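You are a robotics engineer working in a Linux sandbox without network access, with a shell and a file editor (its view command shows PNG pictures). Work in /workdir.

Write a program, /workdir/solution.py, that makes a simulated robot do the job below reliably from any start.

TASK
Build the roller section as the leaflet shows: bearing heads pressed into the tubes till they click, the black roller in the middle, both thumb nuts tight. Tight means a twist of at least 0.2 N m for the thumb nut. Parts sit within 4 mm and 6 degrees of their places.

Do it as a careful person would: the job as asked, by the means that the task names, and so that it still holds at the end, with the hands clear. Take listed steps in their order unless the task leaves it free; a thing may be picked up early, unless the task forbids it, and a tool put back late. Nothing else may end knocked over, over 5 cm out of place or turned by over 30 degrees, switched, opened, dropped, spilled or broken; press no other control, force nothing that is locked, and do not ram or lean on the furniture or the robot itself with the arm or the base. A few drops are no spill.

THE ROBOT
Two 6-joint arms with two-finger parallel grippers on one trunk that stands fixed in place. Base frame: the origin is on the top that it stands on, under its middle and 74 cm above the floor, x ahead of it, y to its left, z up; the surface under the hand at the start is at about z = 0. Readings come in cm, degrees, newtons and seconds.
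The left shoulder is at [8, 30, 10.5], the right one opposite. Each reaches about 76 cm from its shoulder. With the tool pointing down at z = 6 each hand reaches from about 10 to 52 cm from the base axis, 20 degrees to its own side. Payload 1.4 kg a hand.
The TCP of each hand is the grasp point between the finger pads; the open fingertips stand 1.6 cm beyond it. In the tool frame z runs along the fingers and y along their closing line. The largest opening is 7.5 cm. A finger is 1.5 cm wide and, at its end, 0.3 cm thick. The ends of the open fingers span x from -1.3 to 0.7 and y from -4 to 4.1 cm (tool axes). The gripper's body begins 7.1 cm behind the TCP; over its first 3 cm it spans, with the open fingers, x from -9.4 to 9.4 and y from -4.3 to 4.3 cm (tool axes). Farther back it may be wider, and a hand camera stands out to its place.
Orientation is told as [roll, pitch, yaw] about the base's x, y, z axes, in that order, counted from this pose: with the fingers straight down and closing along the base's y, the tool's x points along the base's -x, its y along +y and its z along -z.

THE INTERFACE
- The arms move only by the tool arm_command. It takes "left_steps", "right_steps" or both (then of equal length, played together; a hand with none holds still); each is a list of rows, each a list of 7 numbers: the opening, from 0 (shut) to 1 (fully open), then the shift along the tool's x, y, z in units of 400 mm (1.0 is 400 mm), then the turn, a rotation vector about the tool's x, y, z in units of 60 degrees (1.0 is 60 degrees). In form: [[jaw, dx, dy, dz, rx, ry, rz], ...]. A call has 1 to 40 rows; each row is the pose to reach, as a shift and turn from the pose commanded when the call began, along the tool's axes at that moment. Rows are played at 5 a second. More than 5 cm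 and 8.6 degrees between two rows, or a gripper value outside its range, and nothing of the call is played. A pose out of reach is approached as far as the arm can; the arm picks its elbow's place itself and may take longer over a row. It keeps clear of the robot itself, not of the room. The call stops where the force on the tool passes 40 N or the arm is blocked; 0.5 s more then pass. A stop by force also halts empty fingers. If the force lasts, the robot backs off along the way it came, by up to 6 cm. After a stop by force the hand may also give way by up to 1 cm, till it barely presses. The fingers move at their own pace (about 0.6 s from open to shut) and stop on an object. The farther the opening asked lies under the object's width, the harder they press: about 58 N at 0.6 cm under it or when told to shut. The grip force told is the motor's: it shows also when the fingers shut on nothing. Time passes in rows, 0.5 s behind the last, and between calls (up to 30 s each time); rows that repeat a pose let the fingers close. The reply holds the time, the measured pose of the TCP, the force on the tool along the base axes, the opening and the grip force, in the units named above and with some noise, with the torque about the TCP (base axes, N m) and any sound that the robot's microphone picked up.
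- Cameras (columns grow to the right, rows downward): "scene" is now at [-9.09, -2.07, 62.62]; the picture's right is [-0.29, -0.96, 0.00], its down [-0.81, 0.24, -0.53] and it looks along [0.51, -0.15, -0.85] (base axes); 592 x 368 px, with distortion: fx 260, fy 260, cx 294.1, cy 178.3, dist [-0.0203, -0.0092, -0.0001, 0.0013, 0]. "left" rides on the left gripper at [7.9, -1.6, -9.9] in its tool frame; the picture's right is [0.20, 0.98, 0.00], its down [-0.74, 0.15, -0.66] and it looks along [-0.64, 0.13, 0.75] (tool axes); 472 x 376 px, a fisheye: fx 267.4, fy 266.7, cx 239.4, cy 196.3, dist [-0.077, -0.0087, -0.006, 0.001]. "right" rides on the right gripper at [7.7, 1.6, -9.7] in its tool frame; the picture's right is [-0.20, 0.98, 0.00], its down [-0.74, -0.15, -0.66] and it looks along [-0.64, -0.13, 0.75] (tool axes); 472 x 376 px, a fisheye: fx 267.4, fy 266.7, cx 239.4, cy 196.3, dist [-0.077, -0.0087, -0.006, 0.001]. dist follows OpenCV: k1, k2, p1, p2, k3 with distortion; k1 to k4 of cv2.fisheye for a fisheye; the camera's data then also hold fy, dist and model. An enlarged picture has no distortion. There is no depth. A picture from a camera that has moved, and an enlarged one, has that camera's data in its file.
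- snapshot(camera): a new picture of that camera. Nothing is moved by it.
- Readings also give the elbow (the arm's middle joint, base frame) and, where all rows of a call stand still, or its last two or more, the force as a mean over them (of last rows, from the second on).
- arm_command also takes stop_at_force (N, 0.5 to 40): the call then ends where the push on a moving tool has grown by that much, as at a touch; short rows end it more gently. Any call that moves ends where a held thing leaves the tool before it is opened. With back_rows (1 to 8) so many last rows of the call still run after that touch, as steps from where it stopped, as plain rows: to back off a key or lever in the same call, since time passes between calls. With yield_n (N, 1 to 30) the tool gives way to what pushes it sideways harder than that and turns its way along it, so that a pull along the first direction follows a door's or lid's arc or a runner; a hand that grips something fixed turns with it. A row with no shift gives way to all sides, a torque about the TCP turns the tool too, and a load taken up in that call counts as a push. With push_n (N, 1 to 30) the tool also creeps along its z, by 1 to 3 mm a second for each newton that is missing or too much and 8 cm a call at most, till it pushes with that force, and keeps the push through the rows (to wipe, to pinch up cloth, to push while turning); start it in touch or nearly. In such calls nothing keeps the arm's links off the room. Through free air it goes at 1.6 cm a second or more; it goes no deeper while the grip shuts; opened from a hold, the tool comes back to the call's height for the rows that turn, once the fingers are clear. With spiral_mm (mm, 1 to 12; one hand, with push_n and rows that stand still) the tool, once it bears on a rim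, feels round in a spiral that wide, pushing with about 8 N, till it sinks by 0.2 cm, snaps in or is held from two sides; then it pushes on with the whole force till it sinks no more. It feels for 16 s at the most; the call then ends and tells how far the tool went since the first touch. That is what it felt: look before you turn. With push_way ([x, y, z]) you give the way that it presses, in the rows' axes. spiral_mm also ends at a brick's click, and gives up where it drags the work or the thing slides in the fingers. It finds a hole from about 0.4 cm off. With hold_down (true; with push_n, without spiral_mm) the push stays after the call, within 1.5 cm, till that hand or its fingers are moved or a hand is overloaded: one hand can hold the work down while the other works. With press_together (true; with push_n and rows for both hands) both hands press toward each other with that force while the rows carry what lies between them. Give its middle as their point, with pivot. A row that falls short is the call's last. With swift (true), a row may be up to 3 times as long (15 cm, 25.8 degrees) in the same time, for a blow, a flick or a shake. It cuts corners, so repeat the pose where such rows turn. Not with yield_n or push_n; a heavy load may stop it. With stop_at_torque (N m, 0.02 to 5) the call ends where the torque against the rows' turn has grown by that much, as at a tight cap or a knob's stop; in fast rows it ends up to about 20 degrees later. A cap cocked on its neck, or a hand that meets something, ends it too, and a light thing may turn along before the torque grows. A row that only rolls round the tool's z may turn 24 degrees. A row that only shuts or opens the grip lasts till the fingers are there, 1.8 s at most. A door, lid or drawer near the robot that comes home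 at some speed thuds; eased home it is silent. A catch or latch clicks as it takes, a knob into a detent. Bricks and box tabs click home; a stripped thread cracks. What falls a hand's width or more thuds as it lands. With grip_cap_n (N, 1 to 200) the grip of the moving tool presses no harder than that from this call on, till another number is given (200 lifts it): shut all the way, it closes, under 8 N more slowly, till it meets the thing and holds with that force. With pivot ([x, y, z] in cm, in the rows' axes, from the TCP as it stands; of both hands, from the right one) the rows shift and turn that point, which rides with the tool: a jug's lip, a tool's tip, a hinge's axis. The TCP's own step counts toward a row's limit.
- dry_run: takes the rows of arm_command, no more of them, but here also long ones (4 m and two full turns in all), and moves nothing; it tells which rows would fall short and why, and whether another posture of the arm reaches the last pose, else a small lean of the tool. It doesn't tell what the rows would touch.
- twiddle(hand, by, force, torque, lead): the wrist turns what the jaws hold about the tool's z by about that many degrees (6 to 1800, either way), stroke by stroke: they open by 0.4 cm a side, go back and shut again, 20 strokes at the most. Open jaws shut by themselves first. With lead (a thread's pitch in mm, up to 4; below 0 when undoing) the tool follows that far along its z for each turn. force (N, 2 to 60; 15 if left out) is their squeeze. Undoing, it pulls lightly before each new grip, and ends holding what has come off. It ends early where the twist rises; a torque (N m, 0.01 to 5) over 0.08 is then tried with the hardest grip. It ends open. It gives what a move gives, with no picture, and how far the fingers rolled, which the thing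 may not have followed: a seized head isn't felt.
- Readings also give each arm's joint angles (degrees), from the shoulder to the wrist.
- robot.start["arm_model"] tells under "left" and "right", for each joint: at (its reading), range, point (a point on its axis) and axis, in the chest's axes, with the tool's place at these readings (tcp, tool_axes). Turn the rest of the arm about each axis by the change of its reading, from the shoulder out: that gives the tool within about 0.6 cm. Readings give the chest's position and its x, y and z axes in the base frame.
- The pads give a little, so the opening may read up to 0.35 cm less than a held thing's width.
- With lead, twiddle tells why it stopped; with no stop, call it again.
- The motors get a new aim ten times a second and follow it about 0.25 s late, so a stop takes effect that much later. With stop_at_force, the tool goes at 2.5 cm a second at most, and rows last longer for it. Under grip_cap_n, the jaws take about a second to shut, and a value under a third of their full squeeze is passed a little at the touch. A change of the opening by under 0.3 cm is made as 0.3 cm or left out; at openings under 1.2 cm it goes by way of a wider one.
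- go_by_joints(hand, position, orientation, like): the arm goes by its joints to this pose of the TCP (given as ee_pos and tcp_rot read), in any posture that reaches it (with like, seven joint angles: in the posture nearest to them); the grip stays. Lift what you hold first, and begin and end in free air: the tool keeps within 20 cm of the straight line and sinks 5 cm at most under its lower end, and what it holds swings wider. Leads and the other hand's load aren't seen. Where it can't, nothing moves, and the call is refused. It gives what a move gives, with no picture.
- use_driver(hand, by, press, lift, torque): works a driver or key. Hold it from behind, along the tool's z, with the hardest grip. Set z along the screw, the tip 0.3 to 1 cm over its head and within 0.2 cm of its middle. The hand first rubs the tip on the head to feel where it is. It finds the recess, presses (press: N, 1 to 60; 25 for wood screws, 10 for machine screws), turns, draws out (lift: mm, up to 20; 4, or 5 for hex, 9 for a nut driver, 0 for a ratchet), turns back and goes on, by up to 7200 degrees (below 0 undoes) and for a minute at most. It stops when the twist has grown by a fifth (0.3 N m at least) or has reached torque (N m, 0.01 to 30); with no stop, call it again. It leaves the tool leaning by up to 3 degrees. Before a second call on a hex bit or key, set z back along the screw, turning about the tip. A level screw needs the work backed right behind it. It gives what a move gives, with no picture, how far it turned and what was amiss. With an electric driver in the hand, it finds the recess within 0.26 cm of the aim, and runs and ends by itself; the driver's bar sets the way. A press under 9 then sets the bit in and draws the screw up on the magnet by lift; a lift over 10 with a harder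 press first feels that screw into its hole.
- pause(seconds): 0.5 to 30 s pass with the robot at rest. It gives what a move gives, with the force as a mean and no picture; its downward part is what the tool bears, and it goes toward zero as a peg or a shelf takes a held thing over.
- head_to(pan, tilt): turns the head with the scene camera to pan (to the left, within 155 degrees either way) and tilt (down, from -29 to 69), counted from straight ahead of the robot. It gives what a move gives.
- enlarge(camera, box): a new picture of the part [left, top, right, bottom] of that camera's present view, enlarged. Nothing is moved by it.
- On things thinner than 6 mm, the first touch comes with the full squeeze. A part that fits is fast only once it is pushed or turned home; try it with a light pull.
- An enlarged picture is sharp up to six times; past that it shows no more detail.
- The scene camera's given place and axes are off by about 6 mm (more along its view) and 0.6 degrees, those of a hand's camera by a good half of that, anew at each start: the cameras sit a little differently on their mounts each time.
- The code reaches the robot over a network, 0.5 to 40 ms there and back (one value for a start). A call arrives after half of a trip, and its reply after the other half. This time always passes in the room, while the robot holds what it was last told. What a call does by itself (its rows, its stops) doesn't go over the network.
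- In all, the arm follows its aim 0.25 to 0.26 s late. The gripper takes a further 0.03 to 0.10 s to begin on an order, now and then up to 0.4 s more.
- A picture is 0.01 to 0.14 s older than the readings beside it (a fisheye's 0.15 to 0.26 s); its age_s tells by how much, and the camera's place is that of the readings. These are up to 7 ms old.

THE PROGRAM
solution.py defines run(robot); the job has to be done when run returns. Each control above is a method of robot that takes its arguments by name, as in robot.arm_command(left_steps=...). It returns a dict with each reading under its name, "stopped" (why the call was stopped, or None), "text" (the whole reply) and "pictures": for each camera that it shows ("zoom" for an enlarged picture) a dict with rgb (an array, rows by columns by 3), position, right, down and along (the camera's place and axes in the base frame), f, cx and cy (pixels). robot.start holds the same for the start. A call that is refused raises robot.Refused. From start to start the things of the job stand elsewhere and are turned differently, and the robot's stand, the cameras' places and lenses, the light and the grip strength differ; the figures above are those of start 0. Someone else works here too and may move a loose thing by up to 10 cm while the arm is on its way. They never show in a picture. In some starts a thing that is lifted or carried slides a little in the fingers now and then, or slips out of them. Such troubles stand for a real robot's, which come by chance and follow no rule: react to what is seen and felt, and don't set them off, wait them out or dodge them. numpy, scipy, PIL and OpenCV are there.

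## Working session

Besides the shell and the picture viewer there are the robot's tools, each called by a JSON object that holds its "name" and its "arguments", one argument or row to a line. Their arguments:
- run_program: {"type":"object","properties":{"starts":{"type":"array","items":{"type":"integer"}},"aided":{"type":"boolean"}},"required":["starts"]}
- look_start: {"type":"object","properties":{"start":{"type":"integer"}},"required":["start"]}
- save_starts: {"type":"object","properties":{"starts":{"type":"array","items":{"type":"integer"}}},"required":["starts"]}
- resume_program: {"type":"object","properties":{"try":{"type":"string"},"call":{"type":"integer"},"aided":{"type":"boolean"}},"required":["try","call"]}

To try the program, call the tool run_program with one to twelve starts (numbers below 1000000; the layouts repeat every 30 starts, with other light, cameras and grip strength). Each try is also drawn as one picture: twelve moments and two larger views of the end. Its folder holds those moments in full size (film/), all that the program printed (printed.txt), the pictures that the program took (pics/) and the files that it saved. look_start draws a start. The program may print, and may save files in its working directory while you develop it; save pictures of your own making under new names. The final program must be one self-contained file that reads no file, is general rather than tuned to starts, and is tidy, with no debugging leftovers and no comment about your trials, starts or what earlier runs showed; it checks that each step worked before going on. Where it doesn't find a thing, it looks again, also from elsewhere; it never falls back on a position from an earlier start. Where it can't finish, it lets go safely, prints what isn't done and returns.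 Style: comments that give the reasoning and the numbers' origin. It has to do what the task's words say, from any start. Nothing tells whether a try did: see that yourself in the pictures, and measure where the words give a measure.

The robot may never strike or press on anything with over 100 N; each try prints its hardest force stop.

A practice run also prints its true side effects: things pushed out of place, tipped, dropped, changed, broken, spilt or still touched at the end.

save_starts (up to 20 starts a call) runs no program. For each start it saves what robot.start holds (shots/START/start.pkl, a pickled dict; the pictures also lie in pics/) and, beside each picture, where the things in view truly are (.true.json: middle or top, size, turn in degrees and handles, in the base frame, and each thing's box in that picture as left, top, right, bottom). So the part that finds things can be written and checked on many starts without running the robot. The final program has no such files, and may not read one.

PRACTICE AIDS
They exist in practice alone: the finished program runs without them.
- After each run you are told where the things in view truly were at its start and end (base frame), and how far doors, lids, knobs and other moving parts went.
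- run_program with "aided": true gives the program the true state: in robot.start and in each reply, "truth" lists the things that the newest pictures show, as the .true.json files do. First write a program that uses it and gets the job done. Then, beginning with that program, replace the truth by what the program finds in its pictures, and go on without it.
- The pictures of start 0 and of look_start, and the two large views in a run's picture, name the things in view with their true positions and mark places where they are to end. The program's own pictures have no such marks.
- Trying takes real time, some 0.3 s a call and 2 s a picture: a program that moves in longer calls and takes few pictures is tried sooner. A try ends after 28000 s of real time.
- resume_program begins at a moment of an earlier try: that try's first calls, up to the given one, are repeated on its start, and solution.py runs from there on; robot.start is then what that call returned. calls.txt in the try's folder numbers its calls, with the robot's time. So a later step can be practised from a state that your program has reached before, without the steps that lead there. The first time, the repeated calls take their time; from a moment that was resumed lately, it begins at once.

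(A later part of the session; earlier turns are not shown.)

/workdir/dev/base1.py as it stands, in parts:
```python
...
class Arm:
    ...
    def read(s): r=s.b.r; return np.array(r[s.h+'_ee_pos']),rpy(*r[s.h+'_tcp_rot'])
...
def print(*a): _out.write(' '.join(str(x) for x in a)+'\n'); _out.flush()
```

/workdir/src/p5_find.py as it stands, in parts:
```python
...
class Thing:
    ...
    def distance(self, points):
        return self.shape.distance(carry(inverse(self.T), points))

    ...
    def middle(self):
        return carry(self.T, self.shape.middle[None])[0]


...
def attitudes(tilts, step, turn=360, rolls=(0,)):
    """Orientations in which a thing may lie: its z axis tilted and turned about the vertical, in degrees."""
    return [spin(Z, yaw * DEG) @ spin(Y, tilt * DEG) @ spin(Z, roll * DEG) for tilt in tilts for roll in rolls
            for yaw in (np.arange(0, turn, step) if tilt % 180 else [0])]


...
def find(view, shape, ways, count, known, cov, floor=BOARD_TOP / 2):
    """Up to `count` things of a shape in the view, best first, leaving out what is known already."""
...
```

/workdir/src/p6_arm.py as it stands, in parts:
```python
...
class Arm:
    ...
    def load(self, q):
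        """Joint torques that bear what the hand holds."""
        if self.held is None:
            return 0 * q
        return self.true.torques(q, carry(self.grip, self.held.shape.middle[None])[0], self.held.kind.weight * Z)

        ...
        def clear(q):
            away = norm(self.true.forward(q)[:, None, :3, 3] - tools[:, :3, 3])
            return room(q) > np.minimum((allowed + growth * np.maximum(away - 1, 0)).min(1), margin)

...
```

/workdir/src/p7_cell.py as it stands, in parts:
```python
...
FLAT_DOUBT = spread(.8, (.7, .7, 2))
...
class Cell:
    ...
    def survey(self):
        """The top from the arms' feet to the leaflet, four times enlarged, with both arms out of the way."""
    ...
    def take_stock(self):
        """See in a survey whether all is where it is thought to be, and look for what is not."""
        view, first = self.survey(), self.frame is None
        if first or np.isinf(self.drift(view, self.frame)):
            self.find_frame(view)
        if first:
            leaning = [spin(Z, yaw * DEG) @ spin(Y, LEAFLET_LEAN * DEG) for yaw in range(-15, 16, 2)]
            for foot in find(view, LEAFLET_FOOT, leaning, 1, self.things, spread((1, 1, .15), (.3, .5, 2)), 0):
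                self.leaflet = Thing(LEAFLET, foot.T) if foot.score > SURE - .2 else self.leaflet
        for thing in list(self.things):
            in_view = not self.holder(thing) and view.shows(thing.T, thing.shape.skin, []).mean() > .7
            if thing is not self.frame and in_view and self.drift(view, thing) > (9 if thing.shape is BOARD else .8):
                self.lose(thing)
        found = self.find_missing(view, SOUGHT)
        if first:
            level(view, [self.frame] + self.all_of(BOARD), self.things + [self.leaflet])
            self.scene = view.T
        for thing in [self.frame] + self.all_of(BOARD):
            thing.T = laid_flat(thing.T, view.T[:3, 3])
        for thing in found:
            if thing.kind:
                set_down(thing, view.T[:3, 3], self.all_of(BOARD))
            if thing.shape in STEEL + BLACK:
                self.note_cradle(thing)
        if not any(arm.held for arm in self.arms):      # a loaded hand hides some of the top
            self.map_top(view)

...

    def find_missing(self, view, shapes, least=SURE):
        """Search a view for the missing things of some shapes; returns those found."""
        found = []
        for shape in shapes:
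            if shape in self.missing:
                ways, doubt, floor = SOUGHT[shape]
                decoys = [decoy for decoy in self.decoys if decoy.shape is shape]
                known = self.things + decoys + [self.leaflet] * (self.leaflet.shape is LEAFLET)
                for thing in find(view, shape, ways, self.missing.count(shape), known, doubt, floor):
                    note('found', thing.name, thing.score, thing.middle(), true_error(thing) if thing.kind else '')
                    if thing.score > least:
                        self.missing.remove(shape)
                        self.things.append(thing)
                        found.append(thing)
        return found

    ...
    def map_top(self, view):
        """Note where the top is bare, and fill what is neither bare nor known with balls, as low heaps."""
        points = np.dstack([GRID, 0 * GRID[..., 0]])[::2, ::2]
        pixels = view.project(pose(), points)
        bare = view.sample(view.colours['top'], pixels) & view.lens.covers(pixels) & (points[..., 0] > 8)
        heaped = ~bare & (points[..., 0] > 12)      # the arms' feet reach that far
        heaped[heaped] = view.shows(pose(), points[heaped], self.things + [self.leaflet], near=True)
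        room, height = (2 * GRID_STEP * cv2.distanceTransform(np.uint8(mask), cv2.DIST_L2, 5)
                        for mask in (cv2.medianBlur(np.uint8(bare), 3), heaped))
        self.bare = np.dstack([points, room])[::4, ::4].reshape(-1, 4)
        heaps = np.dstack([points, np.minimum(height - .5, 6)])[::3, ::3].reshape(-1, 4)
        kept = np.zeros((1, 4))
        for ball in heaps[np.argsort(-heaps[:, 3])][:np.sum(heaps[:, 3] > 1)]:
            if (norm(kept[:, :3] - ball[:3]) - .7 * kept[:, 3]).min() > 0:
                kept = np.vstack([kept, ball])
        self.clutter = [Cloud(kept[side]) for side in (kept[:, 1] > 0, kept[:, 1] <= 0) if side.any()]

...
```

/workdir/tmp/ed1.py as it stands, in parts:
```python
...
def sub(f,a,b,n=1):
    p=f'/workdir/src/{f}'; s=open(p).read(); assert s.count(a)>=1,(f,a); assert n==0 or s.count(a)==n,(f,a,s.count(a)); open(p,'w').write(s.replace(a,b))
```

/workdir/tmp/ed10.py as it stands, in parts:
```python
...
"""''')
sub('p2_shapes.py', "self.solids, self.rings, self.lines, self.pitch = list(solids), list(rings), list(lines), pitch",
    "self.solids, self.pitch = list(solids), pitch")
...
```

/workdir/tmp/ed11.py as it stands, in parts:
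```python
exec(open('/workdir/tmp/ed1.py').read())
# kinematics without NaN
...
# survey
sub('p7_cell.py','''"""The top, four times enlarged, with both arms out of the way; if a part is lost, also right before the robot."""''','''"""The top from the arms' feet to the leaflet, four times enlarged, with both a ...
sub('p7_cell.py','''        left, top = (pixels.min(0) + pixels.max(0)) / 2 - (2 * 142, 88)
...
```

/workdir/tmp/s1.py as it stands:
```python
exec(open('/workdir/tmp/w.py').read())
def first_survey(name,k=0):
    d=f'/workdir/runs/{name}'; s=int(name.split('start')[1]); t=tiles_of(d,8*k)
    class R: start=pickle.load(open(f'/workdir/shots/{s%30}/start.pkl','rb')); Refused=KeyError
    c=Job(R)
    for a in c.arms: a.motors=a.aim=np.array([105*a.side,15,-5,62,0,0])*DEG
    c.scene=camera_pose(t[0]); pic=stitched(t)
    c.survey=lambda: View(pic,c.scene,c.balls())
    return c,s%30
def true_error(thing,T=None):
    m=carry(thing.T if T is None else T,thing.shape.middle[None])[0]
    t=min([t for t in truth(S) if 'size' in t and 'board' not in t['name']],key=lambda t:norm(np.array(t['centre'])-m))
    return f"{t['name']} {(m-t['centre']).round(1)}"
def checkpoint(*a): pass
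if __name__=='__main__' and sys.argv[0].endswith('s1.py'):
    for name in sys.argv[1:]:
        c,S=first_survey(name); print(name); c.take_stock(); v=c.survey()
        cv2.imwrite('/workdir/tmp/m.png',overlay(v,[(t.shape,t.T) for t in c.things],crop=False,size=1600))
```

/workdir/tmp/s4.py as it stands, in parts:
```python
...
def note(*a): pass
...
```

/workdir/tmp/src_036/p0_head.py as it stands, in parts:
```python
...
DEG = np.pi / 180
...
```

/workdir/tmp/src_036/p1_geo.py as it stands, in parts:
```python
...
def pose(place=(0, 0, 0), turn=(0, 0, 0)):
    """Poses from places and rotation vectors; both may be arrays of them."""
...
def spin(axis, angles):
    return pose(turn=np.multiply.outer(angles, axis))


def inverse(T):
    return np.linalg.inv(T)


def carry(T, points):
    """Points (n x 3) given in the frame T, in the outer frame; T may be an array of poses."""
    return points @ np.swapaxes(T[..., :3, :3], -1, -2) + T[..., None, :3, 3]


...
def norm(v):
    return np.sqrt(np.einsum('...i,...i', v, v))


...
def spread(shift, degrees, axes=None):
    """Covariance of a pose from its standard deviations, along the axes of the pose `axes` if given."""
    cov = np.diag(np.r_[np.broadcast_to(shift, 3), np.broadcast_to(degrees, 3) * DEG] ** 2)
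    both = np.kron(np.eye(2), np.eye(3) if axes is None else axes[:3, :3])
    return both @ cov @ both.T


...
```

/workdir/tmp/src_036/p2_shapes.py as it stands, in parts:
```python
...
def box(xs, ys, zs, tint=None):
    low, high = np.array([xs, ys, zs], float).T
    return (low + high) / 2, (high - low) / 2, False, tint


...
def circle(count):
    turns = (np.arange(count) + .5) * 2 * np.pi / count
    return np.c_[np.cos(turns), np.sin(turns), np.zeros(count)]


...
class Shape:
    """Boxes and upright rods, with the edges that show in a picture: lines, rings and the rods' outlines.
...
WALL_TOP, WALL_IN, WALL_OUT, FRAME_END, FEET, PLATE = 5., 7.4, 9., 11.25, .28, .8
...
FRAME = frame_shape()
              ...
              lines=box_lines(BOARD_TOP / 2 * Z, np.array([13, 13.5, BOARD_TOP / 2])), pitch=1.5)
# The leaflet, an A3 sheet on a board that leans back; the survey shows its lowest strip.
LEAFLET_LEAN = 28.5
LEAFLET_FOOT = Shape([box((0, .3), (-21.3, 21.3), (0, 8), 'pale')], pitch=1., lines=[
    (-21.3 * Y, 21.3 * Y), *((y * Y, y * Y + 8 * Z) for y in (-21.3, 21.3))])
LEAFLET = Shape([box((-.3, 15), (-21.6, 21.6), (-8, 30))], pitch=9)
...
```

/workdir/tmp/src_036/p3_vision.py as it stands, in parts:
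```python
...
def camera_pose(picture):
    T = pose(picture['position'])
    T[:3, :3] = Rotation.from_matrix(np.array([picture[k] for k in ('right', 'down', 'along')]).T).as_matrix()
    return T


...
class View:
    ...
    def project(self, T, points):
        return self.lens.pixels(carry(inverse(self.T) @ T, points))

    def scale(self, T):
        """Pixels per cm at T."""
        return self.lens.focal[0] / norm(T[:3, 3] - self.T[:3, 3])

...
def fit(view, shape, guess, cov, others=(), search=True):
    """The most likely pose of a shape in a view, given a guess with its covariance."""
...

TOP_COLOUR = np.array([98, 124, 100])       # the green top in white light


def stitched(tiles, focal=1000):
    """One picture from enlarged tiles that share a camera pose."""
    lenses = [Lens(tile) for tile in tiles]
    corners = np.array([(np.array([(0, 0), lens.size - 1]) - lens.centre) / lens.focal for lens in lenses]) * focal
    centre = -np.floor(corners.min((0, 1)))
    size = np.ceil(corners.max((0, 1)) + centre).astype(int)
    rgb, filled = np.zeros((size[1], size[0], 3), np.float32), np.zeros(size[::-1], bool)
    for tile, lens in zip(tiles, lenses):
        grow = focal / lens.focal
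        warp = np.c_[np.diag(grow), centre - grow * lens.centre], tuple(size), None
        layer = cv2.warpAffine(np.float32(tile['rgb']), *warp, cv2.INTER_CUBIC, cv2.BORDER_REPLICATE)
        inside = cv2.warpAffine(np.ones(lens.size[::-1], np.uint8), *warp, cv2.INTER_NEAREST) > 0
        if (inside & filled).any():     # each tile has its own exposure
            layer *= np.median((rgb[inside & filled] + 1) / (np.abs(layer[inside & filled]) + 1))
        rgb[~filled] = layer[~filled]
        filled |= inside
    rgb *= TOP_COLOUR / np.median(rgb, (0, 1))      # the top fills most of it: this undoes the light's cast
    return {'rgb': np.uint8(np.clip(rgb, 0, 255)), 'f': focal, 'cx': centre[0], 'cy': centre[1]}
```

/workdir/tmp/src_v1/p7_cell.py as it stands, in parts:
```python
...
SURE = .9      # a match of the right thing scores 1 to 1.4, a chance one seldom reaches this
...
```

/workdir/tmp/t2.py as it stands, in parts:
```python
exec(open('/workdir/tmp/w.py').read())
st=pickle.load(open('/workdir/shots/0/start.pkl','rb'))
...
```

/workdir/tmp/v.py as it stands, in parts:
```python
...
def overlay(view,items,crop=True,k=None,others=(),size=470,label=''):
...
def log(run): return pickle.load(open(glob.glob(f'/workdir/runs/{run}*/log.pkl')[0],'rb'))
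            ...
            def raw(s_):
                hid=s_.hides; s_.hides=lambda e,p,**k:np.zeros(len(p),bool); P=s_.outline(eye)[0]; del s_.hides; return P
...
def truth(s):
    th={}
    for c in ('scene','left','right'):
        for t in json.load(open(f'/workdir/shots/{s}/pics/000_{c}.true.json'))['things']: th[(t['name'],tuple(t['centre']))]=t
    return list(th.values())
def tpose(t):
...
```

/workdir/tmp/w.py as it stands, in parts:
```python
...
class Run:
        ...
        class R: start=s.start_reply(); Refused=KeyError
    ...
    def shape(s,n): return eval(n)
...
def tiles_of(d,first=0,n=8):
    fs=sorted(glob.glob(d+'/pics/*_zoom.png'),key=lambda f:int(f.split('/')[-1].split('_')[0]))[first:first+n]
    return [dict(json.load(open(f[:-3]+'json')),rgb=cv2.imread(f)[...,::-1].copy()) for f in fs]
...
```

```bash
cd /workdir; cat > tmp/ed12.py <<'E'
exec(open('/workdir/tmp/ed1.py').read())
sub('p2_shapes.py','''# The leaflet, an A3 sheet on a board that leans back; the survey shows its lowest strip.
LEAFLET_LEAN = 28.5
LEAFLET_FOOT = Shape([box((0, .3), (-21.3, 21.3), (0, 8), 'pale')], pitch=1., lines=[
    (-21.3 * Y, 21.3 * Y), *((y * Y, y * Y + 8 * Z) for y in (-21.3, 21.3))])''','''# The leaflet, an A3 sheet on a board that leans back; the survey shows its lower half.
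LEAFLET_LEAN = 28.5
LEAFLET_FOOT = Shape([box((0, .3), (-21.3, 21.3), (0, 14), 'pale')], pitch=1., lines=[
    (-21.3 * Y, 21.3 * Y), *((y * Y, y * Y + 14 * Z) for y in (-21.3, 21.3))])''')
sub('p7_cell.py','''        if first:
            leaning = [spin(Z, yaw * DEG) @ spin(Y, LEAFLET_LEAN * DEG) for yaw in range(-15, 16, 2)]
            for foot in find(view, LEAFLET_FOOT, leaning, 1, self.things, spread((1, 1, .15), (.3, .5, 2)), 0):
                self.leaflet = Thing(LEAFLET, foot.T) if foot.score > SURE - .2 else self.leaflet
''','''        if self.leaflet.shape is not LEAFLET:
            self.find_leaflet(view)
''')
sub('p7_cell.py','''    def find_missing(self, view''','''    def find_leaflet(self, view):
        """It stands behind the frame. It is sought before the parts, which its drawings could be taken for."""
        leaning = [spin(Z, yaw * DEG) @ spin(Y, LEAFLET_LEAN * DEG) for yaw in range(-15, 16, 2)]
        for foot in find(view, LEAFLET_FOOT, leaning, 3, self.things, spread((1, 1, .15), (.3, .5, 2)), 0)[::-1]:
            note('leaflet', foot.score, foot.T[:3, 3])
            if foot.score > SURE - .2 and foot.T[0, 3] > self.frame.T[0, 3] + WALL_OUT - 1:
                self.leaflet = Thing(LEAFLET, foot.T)

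    def find_missing(self, view''')
sub('p7_cell.py','& (points[..., 0] > 8)','& (points[..., 0] > 2)')
E
python tmp/ed12.py
sed -i 's/t=tiles_of(d,8\*k)/N=12 if int(name[:3])>=39 else 8; t=tiles_of(d,N*k,N)/' tmp/s1.py
cat > tmp/s6.py <<'E'
import sys; ARGS=sys.argv[1:]; sys.argv=['x']
exec(open('/workdir/tmp/s1.py').read())
import io
def save(c,path):
    class P(pickle.Pickler):
        def persistent_id(s,o):
            if isinstance(o,Shape):
                for k in ('FRAME','HEAD','GUIDE','NUT','BOARD','BLOCK','STUD_END','LEAFLET','LEAFLET_FOOT',*[f'{a}[{i}]' for a in('STEEL','BLACK') for i in range(3)]):
                    if eval(k) is o: return k
            if o is c.robot: return 'robot'
    del c.survey; P(open(path,'wb')).dump(c)
for name in ARGS:
    N=[]; note=lambda *a: N.append(a)
    c,S=first_survey(name); t=time.time(); c.take_stock()
    ab=lambda n:{'black tube':'B','steel tube':'S','side guide':'G','bearing head':'H','thumb nut':'N','frame':'F'}[n]
    print(name,'frame %.2f'%N[0][1],'leaf',[(round(a[1],2),a[2][:2].round(1).tolist()) for a in N if a[0]=='leaflet'][::-1],' '.join(f'{ab(a[1])}{a[2]:.2f}' for a in N if a[0]=='found'),'missing',len(c.missing),'cpu %.0f'%(time.time()-t))
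    errs=[]
    for th in c.things:
        if th.kind:
            m=th.middle(); errs.append(min(norm(np.array(t['centre'])-m) for t in truth(S) if 'size' in t and 'board' not in t['name']))
    print('     errs',np.round(errs,1),'clutter',[len(x.balls) for x in c.clutter],flush=True)
    v=c.survey(); im=overlay(v,[(t.shape,t.T) for t in c.things]+[(LEAFLET_FOOT,c.leaflet.T)],crop=False,size=1500)
    k=1500/v.rgb.shape[1]
    for b in c.bare[c.bare[:,3]>3.5]: cv2.circle(im,tuple((v.project(pose(),b[None,:3])[0]*k).astype(int).tolist()),2,(255,255,0),-1)
    for x in c.clutter:
        for b in x.balls: cv2.circle(im,tuple((v.project(pose(),b[None,:3])[0]*k).astype(int).tolist()),int(b[3]*k*v.scale(pose(b[:3]))),(255,0,255),1)
    cv2.imwrite(f'/workdir/tmp/sv{S}.png',im); save(c,f'/workdir/tmp/c{S}.pkl')
E
export OMP_NUM_THREADS=1; (python tmp/s6.py 039_start141 039_start143 039_start149 039_start120 039_start122 039_start126 > tmp/a.txt 2>&1 &) ; python tmp/s6.py 039_start132 039_start133 039_start134 039_start137 039_start138 039_start140 > tmp/b.txt 2>&1; sleep 10; cat tmp/a.txt tmp/b.txt
```

```text
039_start141 frame 1.12 leaf [(np.float64(1.33), [55.4, -8.0]), (np.float64(0.65), [30.0, 6.6]), (np.float64(0.65), [28.1, -16.0])] F0.94 B1.25 S1.26 S1.16 G1.29 G1.28 H1.19 H1.15 H1.15 H1.15 H1.13 H1.10 N1.23 N1.21 F1.17 F1.09 missing 0 cpu 34
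     errs [0.8 0.8 0.9 0.7 0.7 0.7 0.8 0.7 0.8 0.8 0.7 0.9 0.9] clutter [85, 1]
039_start143 frame 1.14 leaf [(np.float64(1.37), [44.0, -7.5]), (np.float64(0.82), [14.7, 9.4])] F0.81 B1.25 S1.20 S1.07 G1.30 G1.22 H1.20 H1.18 H1.15 H1.12 H1.10 H1.06 N1.20 N1.17 F1.11 missing 2 cpu 33
     errs [ 0.6  0.7  0.6  1.3  1.4  0.5  1.3  1.4  1.4  1.4 12.   0.7  0.7] clutter [71, 2]
Traceback (most recent call last):
  File "/workdir/tmp/s6.py", line 14, in <module>
    c,S=first_survey(name); t=time.time(); c.take_stock()
                                           ~~~~~~~~~~~~^^
  File "/workdir/src/p7_cell.py", line 180, in take_stock
    self.find_frame(view)
    ~~~~~~~~~~~~~~~^^^^^^
  File "/workdir/src/p7_cell.py", line 214, in find_frame
    raise Setback('the frame is not in sight')
Setback: the frame is not in sight
039_start132 frame 1.11 leaf [(np.float64(1.29), [54.9, 2.5]), (np.float64(0.66), [27.2, -9.2]), (np.float64(0.59), [28.4, 14.1])] F1.02 B1.25 S1.21 S1.19 G1.33 G1.33 H1.18 H1.16 H1.16 H1.12 H1.11 H1.07 N1.21 N1.12 F1.05 F0.96 missing 0 cpu 35
     errs [0.5 0.5 0.5 0.4 0.4 0.4 0.4 0.3 0.3 0.3 0.3 0.7 0.7] clutter [56, 37]
039_start133 frame 1.15 leaf [(np.float64(1.25), [49.6, -8.2]), (np.float64(0.64), [31.0, -16.4]), (np.float64(0.59), [28.8, 2.4])] F0.96 B1.32 S1.28 S1.22 G1.33 G1.32 H1.19 H1.17 H1.17 H1.15 H1.15 H1.14 N1.31 N1.29 F1.12 F1.10 missing 0 cpu 35
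     errs [0.2 0.2 0.2 0.4 0.4 0.3 0.4 0.3 0.4 0.4 0.5 0.1 0.1] clutter [63, 1]
039_start134 frame 1.16 leaf [(np.float64(1.12), [54.2, -12.7]), (np.float64(0.81), [25.9, -44.6]), (np.float64(0.61), [23.2, -2.7])] F1.05 B1.38 S1.26 S1.20 G1.17 G1.16 H1.15 H1.14 H1.13 H1.12 H1.10 H1.05 N1.23 N0.95 F1.27 F1.16 missing 0 cpu 39
     errs [0.7 0.9 1.  1.5 1.6 1.3 1.4 1.4 1.4 1.2 1.3 0.7 0.6] clutter [64, 67]
039_start137 frame 1.11 leaf [(np.float64(1.25), [55.1, 7.0]), (np.float64(0.74), [24.9, -3.6]), (np.float64(0.71), [25.2, 19.8])] F1.17 B1.17 S1.12 S1.08 G1.29 G1.26 H1.21 H1.19 H1.17 H1.16 H1.15 H1.15 N1.27 N1.10 F1.17 F1.15 missing 0 cpu 36
     errs [0.3 0.2 0.2 0.4 0.4 0.4 0.3 0.3 0.4 0.3 0.4 0.2 0.2] clutter [45, 34]
039_start138 frame 1.14 leaf [(np.float64(1.37), [54.0, -0.4]), (np.float64(0.71), [25.1, 25.4]), (np.float64(0.64), [21.1, -13.3])] F0.91 B1.25 S1.20 S1.17 G1.31 G1.28 H1.27 H1.19 H1.17 H1.15 H1.15 H1.12 N1.28 N1.17 F1.07 F1.07 missing 0 cpu 34
     errs [0.5 0.4 0.3 0.4 0.4 0.4 0.4 0.4 0.3 0.4 0.4 0.5 0.5] clutter [56, 19]
039_start140 frame 1.08 leaf [(np.float64(1.29), [54.7, -5.5]), (np.float64(0.65), [28.9, 14.3]), (np.float64(0.56), [27.9, -6.3])] F0.73 B1.22 S1.16 S1.15 G1.34 G1.31 H1.20 H1.19 H1.17 H1.14 H1.12 H1.12 N1.20 N1.11 F1.13 F0.96 missing 1 cpu 33
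     errs [1.1 1.1 1.1 1.8 1.9 1.6 1.7 1.6 1.7 1.6 1.7 1.  1. ] clutter [60, 30]
```

```bash
cd /workdir; cat > tmp/t3.py <<'E'
import sys; ARGS=sys.argv[1:]; sys.argv=['x']
exec(open('/workdir/tmp/s1.py').read())
c,S=first_survey(ARGS[0]); v=c.survey()
f=find(v, FRAME, attitudes((0,), 1, rolls=range(0, 180, 3)), 3, [], FLAT_DOUBT, FEET)
print([(t.score,t.T[:3,3]) for t in f],v.faint)
T=tpose([t for t in truth(S) if 'frame' in t['name']][0])[1]
s=fit(v,FRAME,T,FLAT_DOUBT); print(s.score,s.edges,s.weakest,s.T[:3,3])
im=overlay(v,[(FRAME,s.T)],crop=False,size=1500)
col=np.dstack([v.colours['plain'],v.colours['top'],v.colours['dark']]).astype(np.uint8)*255
cv2.imwrite('/workdir/tmp/m.png',np.vstack([im,cv2.resize(col,im.shape[1::-1])]))
E
OMP_NUM_THREADS=1 python tmp/t3.py 039_start149
```

```text
[(np.float64(0.36751329264057797), array([53.57, 49.72, -0.01]))] 2.6819785
0.8286869599831856 0.8094561907524164 0.660319221090416 [28.76 -7.28  0.05]
```

View /workdir/tmp/m.png

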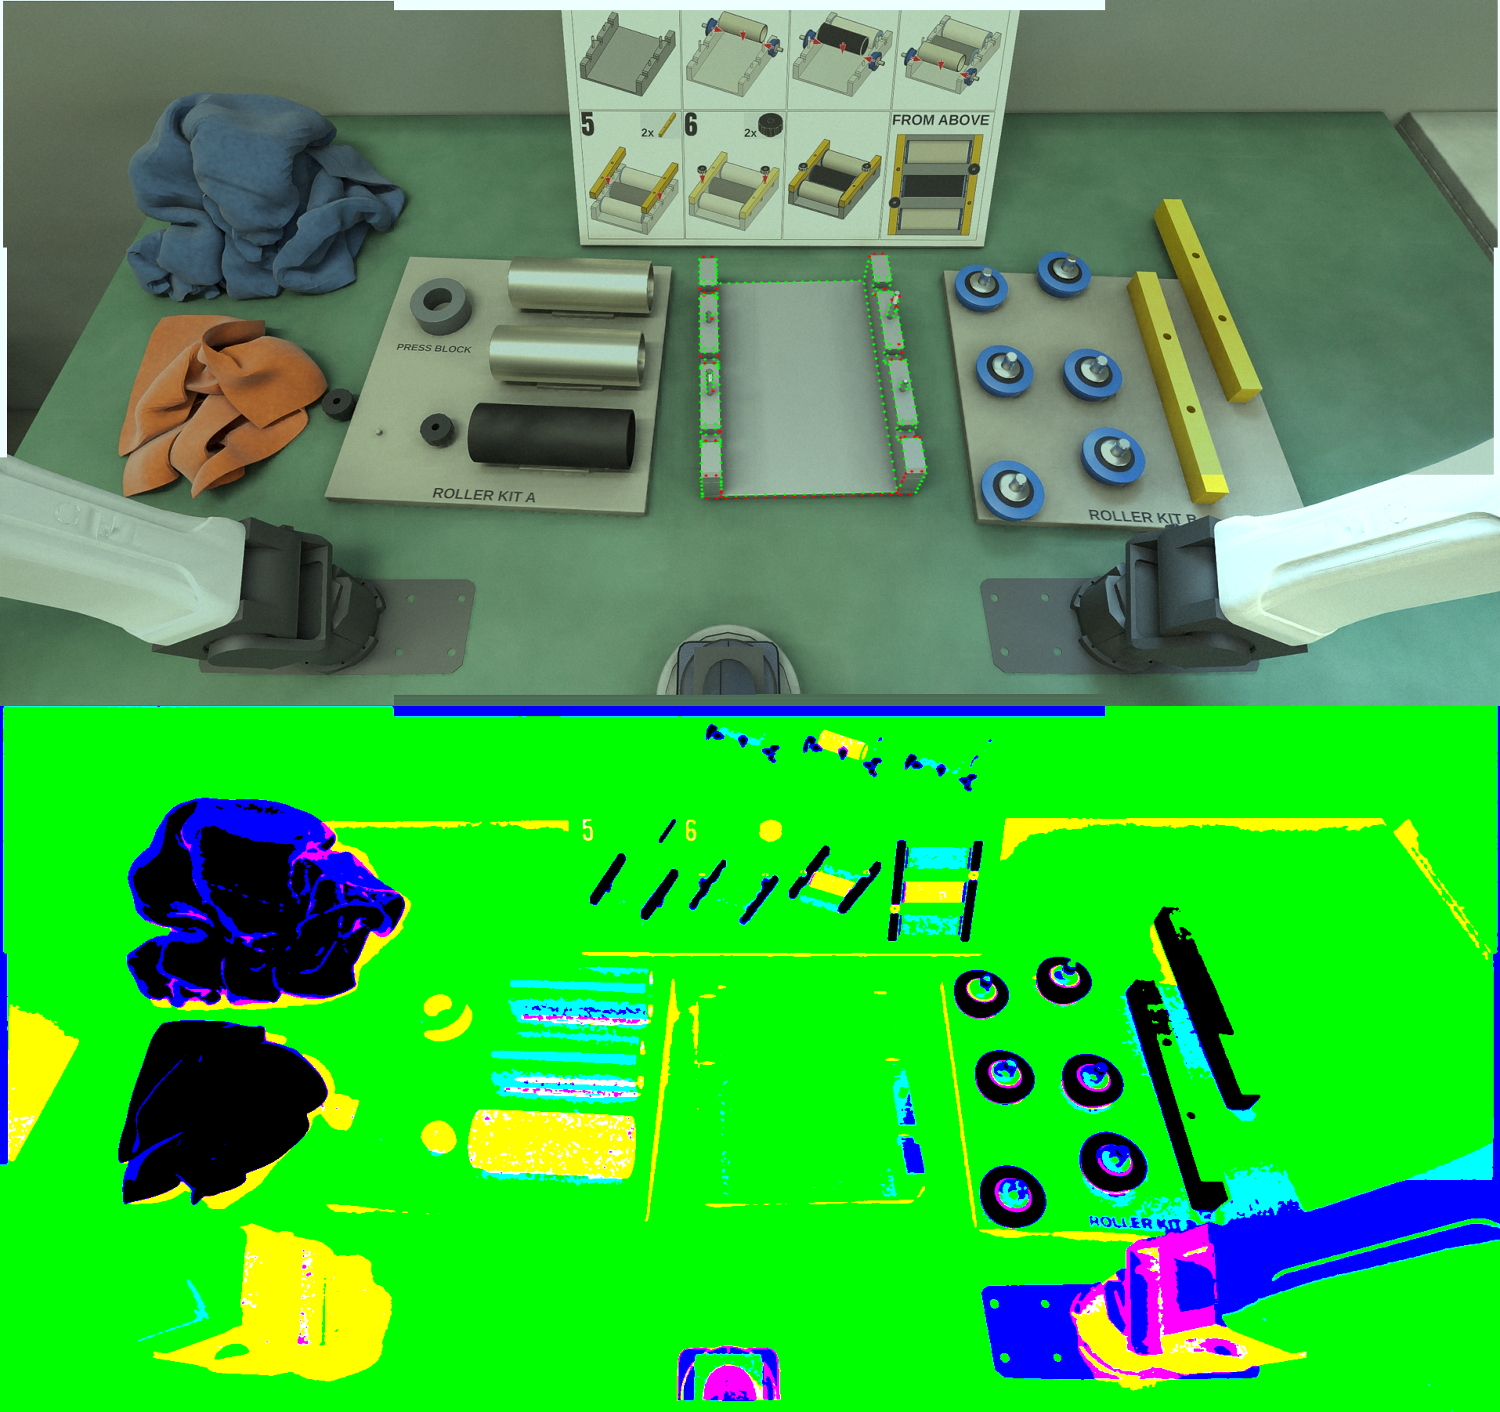

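```bash
cd /workdir; cat > tmp/t4.py <<'E'
exec(open('/workdir/tmp/w.py').read())
import inspect
src=open('/workdir/src/p3_vision.py').read(); src=src[src.index('def stitched'):]
RAT=[]
src=src.replace("def stitched","def raw").replace("            layer *= np.median(","            RAT.append(np.median((rgb[inside & filled] + 1) / (np.abs(layer[inside & filled]) + 1),0))\n            layer *= np.median(")
src=src[:src.index("    rgb *= TOP")]+"    return rgb,centre\n"; exec(src)
out={}
for d in sorted(glob.glob('/workdir/runs/0[23][0-9]_*')):
    name=d.split('/')[-1]; r=int(name[:3])
    if r<28 or r in(31,33): continue
    N=12 if r>=39 else 8; t=tiles_of(d,0,N)
    if len(t)<N: continue
    RAT.clear(); rgb,c=raw(t); R=np.array(RAT); R/=R[:,1:2]
    small=cv2.resize(rgb,None,fx=.25,fy=.25,interpolation=cv2.INTER_AREA)
    out[name]=(small,c/4,camera_pose(t[0])); print(name,np.abs(R-1).max(0).round(3),end=' | ')
pickle.dump(out,open('/workdir/tmp/raws.pkl','wb'))
E
OMP_NUM_THREADS=1 python tmp/t4.py | cut -c1-3500
```

```text
028_start1 [0.01 0.   0.  ] | 028_start10 [0.01 0.   0.01] | 028_start11 [0.01 0.   0.01] | 028_start12 [0.02 0.   0.01] | 028_start15 [0.01 0.   0.  ] | 028_start16 [0.01 0.   0.01] | 028_start19 [0.01 0.   0.01] | 028_start3 [0.01 0.   0.01] | 028_start4 [0. 0. 0.] | 028_start6 [0. 0. 0.] | 028_start7 [0.01 0.   0.01] | 028_start9 [0.01 0.   0.  ] | 029_start1 [0.01 0.   0.  ] | 029_start10 [0.01 0.   0.01] | 029_start11 [0.01 0.   0.01] | 029_start16 [0.01 0.   0.01] | 029_start3 [0.01 0.   0.01] | 029_start7 [0.01 0.   0.01] | 030_start30 [0.01 0.   0.  ] | 030_start31 [0.01 0.   0.  ] | 030_start33 [0.02 0.   0.02] | 030_start34 [0.01 0.   0.01] | 030_start36 [0.01 0.   0.01] | 030_start40 [0.   0.   0.01] | 030_start41 [0.01 0.   0.01] | 030_start44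 [0.02 0.   0.01] | 030_start46 [0.01 0.   0.01] | 030_start48 [0.01 0.   0.01] | 032_start32 [0.02 0.   0.01] | 032_start35 [0. 0. 0.] | 032_start37 [0.01 0.   0.  ] | 032_start38 [0. 0. 0.] | 032_start39 [0. 0. 0.] | 032_start42 [0.   0.   0.01] | 032_start43 [0.02 0.   0.01] | 032_start45 [0.01 0.   0.  ] | 032_start47 [0.01 0.   0.01] | 032_start49 [0.02 0.   0.01] | 034_start60 [0.01 0.   0.  ] | 034_start61 [0.   0.   0.01] | 034_start63 [0.01 0.   0.01] | 034_start64 [0. 0. 0.] | 034_start66 [0.01 0.   0.01] | 034_start70 [0.   0.   0.01] | 034_start71 [0.01 0.   0.01] | 034_start74 [0.01 0.   0.01] | 034_start76 [0. 0. 0.] | 034_start78 [0.01 0.   0.  ] | 035_start66 [0.01 0.   0.01] | 035_start68 [0.01 0.   0.  ] | 035_start74 [0.01 0.   0.01] | 035_start75 [0.01 0.   0.  ] | 035_start78 [0.01 0.   0.  ] | 036_start100 [0.01 0.   0.  ] | 036_start91 [0. 0. 0.] | 037_start20 [0.01 0.   0.01] | 037_start21 [0.02 0.   0.02] | 037_start22 [0.02 0.   0.01] | 037_start23 [0.03 0.   0.01] | 037_start24 [0.01 0.   0.  ] | 037_start25 [0.01 0.   0.  ] | 037_start26 [0. 0. 0.] | 037_start27 [0. 0. 0.] | 037_start28 [0.01 0.   0.  ] | 037_start29 [0.   0.   0.01] | 039_start120 [0. 0. 0.] | 039_start122 [0.01 0.   0.01] | 039_start126 [0.01 0.   0.01] | 039_start132 [0.02 0.   0.  ] | 039_start133 [0. 0. 0.] | 039_start134 [0.02 0.   0.01] | 039_start137 [0.03 0.   0.02] | 039_start138 [0.01 0.   0.01] | 039_start140 [0. 0. 0.] | 039_start141 [0.01 0.   0.02] | 039_start143 [0. 0. 0.] | 039_start149 [0.01 0.   0.  ] | 
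```

```bash
cd /workdir; cat > tmp/t5.py <<'E'
exec(open('/workdir/tmp/w.py').read())
out=pickle.load(open('/workdir/tmp/raws.pkl','rb')); TR={s:truth(s) for s in range(30)}
def upper(rgb):
    l=np.log(rgb.reshape(-1,3).clip(0)+8); g=l@(-.5,1,-.5)
    lo,hi=np.percentile(g,(25,85)); return np.median(rgb.reshape(-1,3)[g>(lo+hi)/2],0)
def third(rgb,p=67):
    l=np.log(rgb.reshape(-1,3).clip(0)+8); g=l@(-.5,1,-.5)
    return np.median(rgb.reshape(-1,3)[g>np.percentile(g,p)],0)
M={'old':lambda r:np.median(r,(0,1)),'upper':upper,'third':third,'p55':lambda r:third(r,55)}
rows={k:[] for k in M}; names=list(out)
for name,(rgb,c,T) in out.items():
    S=int(name.split('start')[1])%30; tr=TR[S]
    def at(P):
        l=carry(inverse(T),P); u=np.rint(l[:,:2]/l[:,2:]*250+c).astype(int); ok=(u>=0).all(1)&(u<rgb.shape[1::-1]).all(1); return rgb[u[ok,1],u[ok,0]]
    F=tpose([t for t in tr if 'frame' in t['name']][0])[1]
    fr=at(carry(F,np.array([(x,y,.8) for x in range(-8,9) for y in range(-4,5)],float)))
    o=np.array([t for t in tr if 'rubber' in t['name']][0]['centre'])*(1,1,0)-(29.9,14,0)
    bd=at(np.array([(x,y,1.2) for x in range(27,48) for y in list(range(23,31))+list(range(-47,-24))],float)+o)
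    P=np.array([(x,y,0) for x in range(10,23) for y in range(-22,22)],float); P=P[P[:,0]<23+o[0]-1]; P=P[FRAME.distance(carry(inverse(F),P))>2]; tp=at(P)
    for k,f in M.items():
        ref=f(rgb); gain=TOP_COLOUR/ref
        gr=lambda a:(a*gain+8)[:,1]/np.maximum((a*gain+8)[:,0],(a*gain+8)[:,2])
        rows[k].append(np.r_[np.median(gr(fr)),np.median(gr(bd)),np.percentile(gr(tp),5) if len(tp) else np.nan,np.median(fr*gain+8,0)/np.median(fr*gain+8,0)[1],np.log(ref/np.median(rgb,(0,1))),np.median(rgb*gain)])
new=np.array([n>='039' for n in names]); np.set_printoptions(precision=3)
for k in M:
    a=np.array(rows[k])
    for lab,m in(('2row',~new),('3row',new)):
        print(k,lab,'mean',np.nanmean(a[m],0),'\n        sd',np.nanstd(a[m],0),'\n       max',np.nanmax(a[m],0)[:3],'min',np.nanmin(a[m],0)[:3])
E
OMP_NUM_THREADS=1 python tmp/t5.py
```

```text
old 2row mean [  1.031   1.02    1.168   0.917   1.      0.968   0.      0.      0.    107.024] 
        sd [0.03  0.017 0.062 0.028 0.    0.031 0.    0.    0.    1.407] 
       max [1.083 1.064 1.242] min [0.962 0.978 0.929]
old 3row mean [  1.05    1.053   1.188   0.89    1.      0.951   0.      0.      0.    106.26 ] 
        sd [0.029 0.035 0.031 0.041 0.    0.028 0.    0.    0.    1.306] 
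       max [1.11  1.111 1.22 ] min [1.002 1.003 1.116]
upper 2row mean [  0.993   0.971   1.131   0.964   1.      1.     -0.06   -0.008  -0.043 111.174] 
        sd [0.031 0.014 0.062 0.028 0.    0.037 0.024 0.019 0.028 3.105] 
       max [1.032 1.018 1.205] min [0.888 0.939 0.912]
upper 3row mean [  1.002   0.974   1.145   0.969   1.      0.988  -0.059   0.031  -0.008 108.041] 
        sd [0.03  0.012 0.041 0.026 0.    0.04  0.04  0.035 0.045 4.562] 
       max [1.03  0.998 1.193] min [0.922 0.952 1.06 ]
third 2row mean [  0.976   0.97    1.108   0.962   1.      1.022  -0.076  -0.025  -0.082 113.771] 
        sd [0.039 0.013 0.068 0.028 0.    0.044 0.033 0.031 0.041 3.886] 
       max [1.024 0.997 1.188] min [0.873 0.924 0.882]
third 3row mean [  0.992   0.97    1.129   0.969   1.      1.003  -0.093  -0.003  -0.058 112.169] 
        sd [0.033 0.013 0.044 0.029 0.    0.041 0.038 0.042 0.045 4.328] 
       max [1.021 0.988 1.177] min [0.915 0.936 1.044]
p55 2row mean [  0.991   0.972   1.128   0.962   1.      1.003  -0.062  -0.012  -0.05  111.672] 
        sd [0.033 0.013 0.064 0.029 0.    0.038 0.023 0.017 0.027 3.13 ] 
       max [1.028 1.011 1.203] min [0.888 0.94  0.903]
p55 3row mean [  0.998   0.978   1.14    0.962   1.      0.993  -0.064   0.018  -0.026 109.197] 
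        sd [0.035 0.019 0.043 0.032 0.    0.044 0.033 0.024 0.033 3.909] 
       max [1.042 1.009 1.191] min [0.926 0.946 1.054]
```

```bash
cd /workdir; cat > tmp/ed13.py <<'E'
exec(open('/workdir/tmp/ed1.py').read())
sub('p3_vision.py','''    rgb *= TOP_COLOUR / np.median(rgb, (0, 1))      # the top fills most of it: this undoes the light's cast
''','''    # Whatever the light's cast, the top is greener than the grey things round it; its known colour undoes the cast.
    coarse = cv2.resize(np.abs(rgb), None, fx=.25, fy=.25, interpolation=cv2.INTER_AREA)
    green = np.log(coarse + 8) @ (-1, 2, -1)
    rgb *= TOP_COLOUR / np.median(coarse[green > np.percentile(green, (25, 85)).mean()], 0)
''')
sub('p3_vision.py','np.array([98, 124, 100])','np.array([94, 124, 98])')
E
python tmp/ed13.py
export OMP_NUM_THREADS=1; (python tmp/s6.py 039_start141 039_start143 039_start149 039_start120 039_start122 039_start126 > tmp/a.txt 2>&1 &) ; python tmp/s6.py 039_start132 039_start133 039_start134 039_start137 039_start138 039_start140 > tmp/b.txt 2>&1; sleep 10; cat tmp/a.txt tmp/b.txt | sed 's/np.float64//g'
```

```text
039_start141 frame 1.12 leaf [((1.36), [55.4, -8.0]), ((0.69), [30.6, 8.5]), ((0.66), [28.1, -16.0])] F0.94 B1.25 S1.27 S1.16 G1.29 G1.28 H1.19 H1.16 H1.15 H1.13 H1.13 H1.10 N1.23 N1.21 F1.17 F1.10 missing 0 cpu 34
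     errs [0.8 0.8 0.8 0.7 0.7 0.7 0.7 0.7 0.7 0.7 0.7 0.8 0.8] clutter [82, 11]
039_start143 frame 1.13 leaf [((1.37), [44.0, -7.5]), ((0.75), [14.8, 9.4]), ((0.55), [15.9, -13.5])] F1.03 B1.25 S1.21 S0.94 G1.30 G1.21 H1.20 H1.17 H1.15 H1.12 H1.10 H1.06 N1.20 N1.17 F1.13 F1.13 missing 0 cpu 35
     errs [ 0.6  0.6  0.6  0.5  0.5  0.5  0.5  0.5  0.5  0.5 11.3  0.7  0.6] clutter [90, 35]
039_start149 frame 1.14 leaf [((1.38), [45.7, -6.5]), ((0.67), [17.1, 7.4]), ((0.62), [17.4, -13.9])] F1.07 B1.26 S1.25 S1.21 G1.35 G1.31 H1.19 H1.19 H1.18 H1.16 H1.16 H1.14 N1.22 N1.20 F1.09 F1.06 missing 0 cpu 37
     errs [0.8 1.  1.  1.  0.9 0.9 0.9 0.9 1.  0.9 1.  0.9 0.9] clutter [103, 33]
039_start120 frame 1.13 leaf [((1.34), [54.7, -7.9]), ((0.67), [28.8, 8.3]), ((0.61), [27.0, -13.4])] F0.84 B1.28 S1.23 S1.18 G1.35 G1.28 H1.17 H1.15 H1.14 H1.14 H1.14 H1.13 N1.23 N0.91 F1.27 F1.17 missing 1 cpu 37
     errs [0.3 0.3 0.3 0.2 0.2 0.2 0.2 0.2 0.1 0.2 0.1 0.3 0.4] clutter [84, 13]
039_start122 frame 1.16 leaf [((1.36), [54.1, -3.2]), ((0.59), [31.6, 6.2]), ((0.59), [27.1, -13.2])] F1.02 B1.31 S1.25 S1.22 G1.28 G1.27 H1.16 H1.14 H1.14 H1.13 H1.13 H1.12 N1.23 N1.11 F1.16 F1.10 missing 0 cpu 37
     errs [0.5 0.4 0.5 0.6 0.6 0.6 0.6 0.6 0.5 0.6 0.5 0.5 0.4] clutter [87, 27]
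039_start126 frame 1.15 leaf [((1.34), [49.8, -9.1]), ((0.7), [17.9, -23.2]), ((0.64), [18.4, 9.6])] F1.25 B1.31 S1.24 S1.20 G1.32 G1.28 H1.18 H1.17 H1.17 H1.15 H1.12 H1.12 N1.27 N1.27 F1.15 F1.11 missing 0 cpu 38
     errs [1.1 1.2 1.3 0.9 0.9 0.8 0.9 0.9 0.9 1.1 1.  1.2 1.2] clutter [94, 21]
039_start132 frame 1.11 leaf [((1.36), [54.5, 2.5]), ((0.66), [27.7, -9.8]), ((0.63), [28.6, 16.8])] F1.02 B1.25 S1.22 S1.20 G1.33 G1.32 H1.17 H1.16 H1.15 H1.11 H1.10 H1.07 N1.21 N1.12 F1.06 F0.96 missing 0 cpu 35
     errs [0.1 0.1 0.1 0.2 0.1 0.2 0.1 0.1 0.1 0.1 0.1 0.1 0.2] clutter [50, 42]
039_start133 frame 1.16 leaf [((1.25), [49.6, -8.2]), ((0.64), [31.0, -16.4]), ((0.61), [33.3, 4.6])] F0.96 B1.32 S1.28 S1.23 G1.33 G1.32 H1.19 H1.17 H1.17 H1.15 H1.14 H1.14 N1.32 N1.28 F1.14 F1.10 missing 0 cpu 34
     errs [0.2 0.2 0.2 0.4 0.4 0.3 0.4 0.3 0.4 0.5 0.4 0.1 0.1] clutter [79, 8]
039_start134 frame 1.19 leaf [((1.32), [55.9, -12.4]), ((0.78), [25.8, -44.6]), ((0.66), [21.8, -19.7])] F1.28 B1.38 S1.26 S1.24 G1.19 G1.17 H1.15 H1.14 H1.13 H1.13 H1.13 H1.07 N1.23 N1.05 F1.27 F1.19 missing 0 cpu 43
     errs [0.7 0.9 0.9 1.6 1.4 1.3 1.4 1.4 1.2 1.4 1.3 0.7 0.6] clutter [105, 94]
039_start137 frame 1.11 leaf [((1.34), [55.1, 7.0]), ((0.74), [25.1, -3.3]), ((0.7), [25.2, 19.8])] F1.17 B1.17 S1.12 S1.10 G1.29 G1.27 H1.21 H1.19 H1.17 H1.16 H1.15 H1.15 N1.26 N1.10 F1.16 F1.15 missing 0 cpu 39
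     errs [0.3 0.2 0.2 0.4 0.4 0.4 0.3 0.4 0.4 0.3 0.4 0.2 0.2] clutter [43, 46]
039_start138 frame 1.14 leaf [((1.37), [54.0, -0.4]), ((0.67), [25.1, 25.4]), ((0.62), [21.1, -13.4])] F0.87 B1.25 S1.20 S1.20 G1.31 G1.28 H1.27 H1.19 H1.17 H1.16 H1.15 H1.13 N1.28 N1.17 F1.08 F1.07 missing 1 cpu 36
     errs [0.5 0.4 0.4 0.4 0.4 0.4 0.4 0.4 0.3 0.4 0.4 0.5 0.5] clutter [50, 35]
039_start140 frame 1.08 leaf [((1.3), [54.6, -4.5]), ((0.58), [26.5, -5.5]), ((0.53), [41.3, 35.8])] F0.77 B1.22 S1.15 S1.14 G1.31 G1.31 H1.20 H1.19 H1.17 H1.14 H1.12 H1.12 N1.20 N1.11 F1.13 F1.03 missing 1 cpu 36
     errs [1.3 1.3 1.3 1.9 1.9 1.6 1.8 1.6 1.8 1.7 1.8 1.2 1.1] clutter [59, 26]
```

```bash
cd /workdir; python -c "
import cv2,numpy as np
a,b=[cv2.imread(f'tmp/sv{s}.png') for s in (23,14)]
cv2.imwrite('tmp/m.png',np.vstack([a,b]))"
```

```text
(no output)
```

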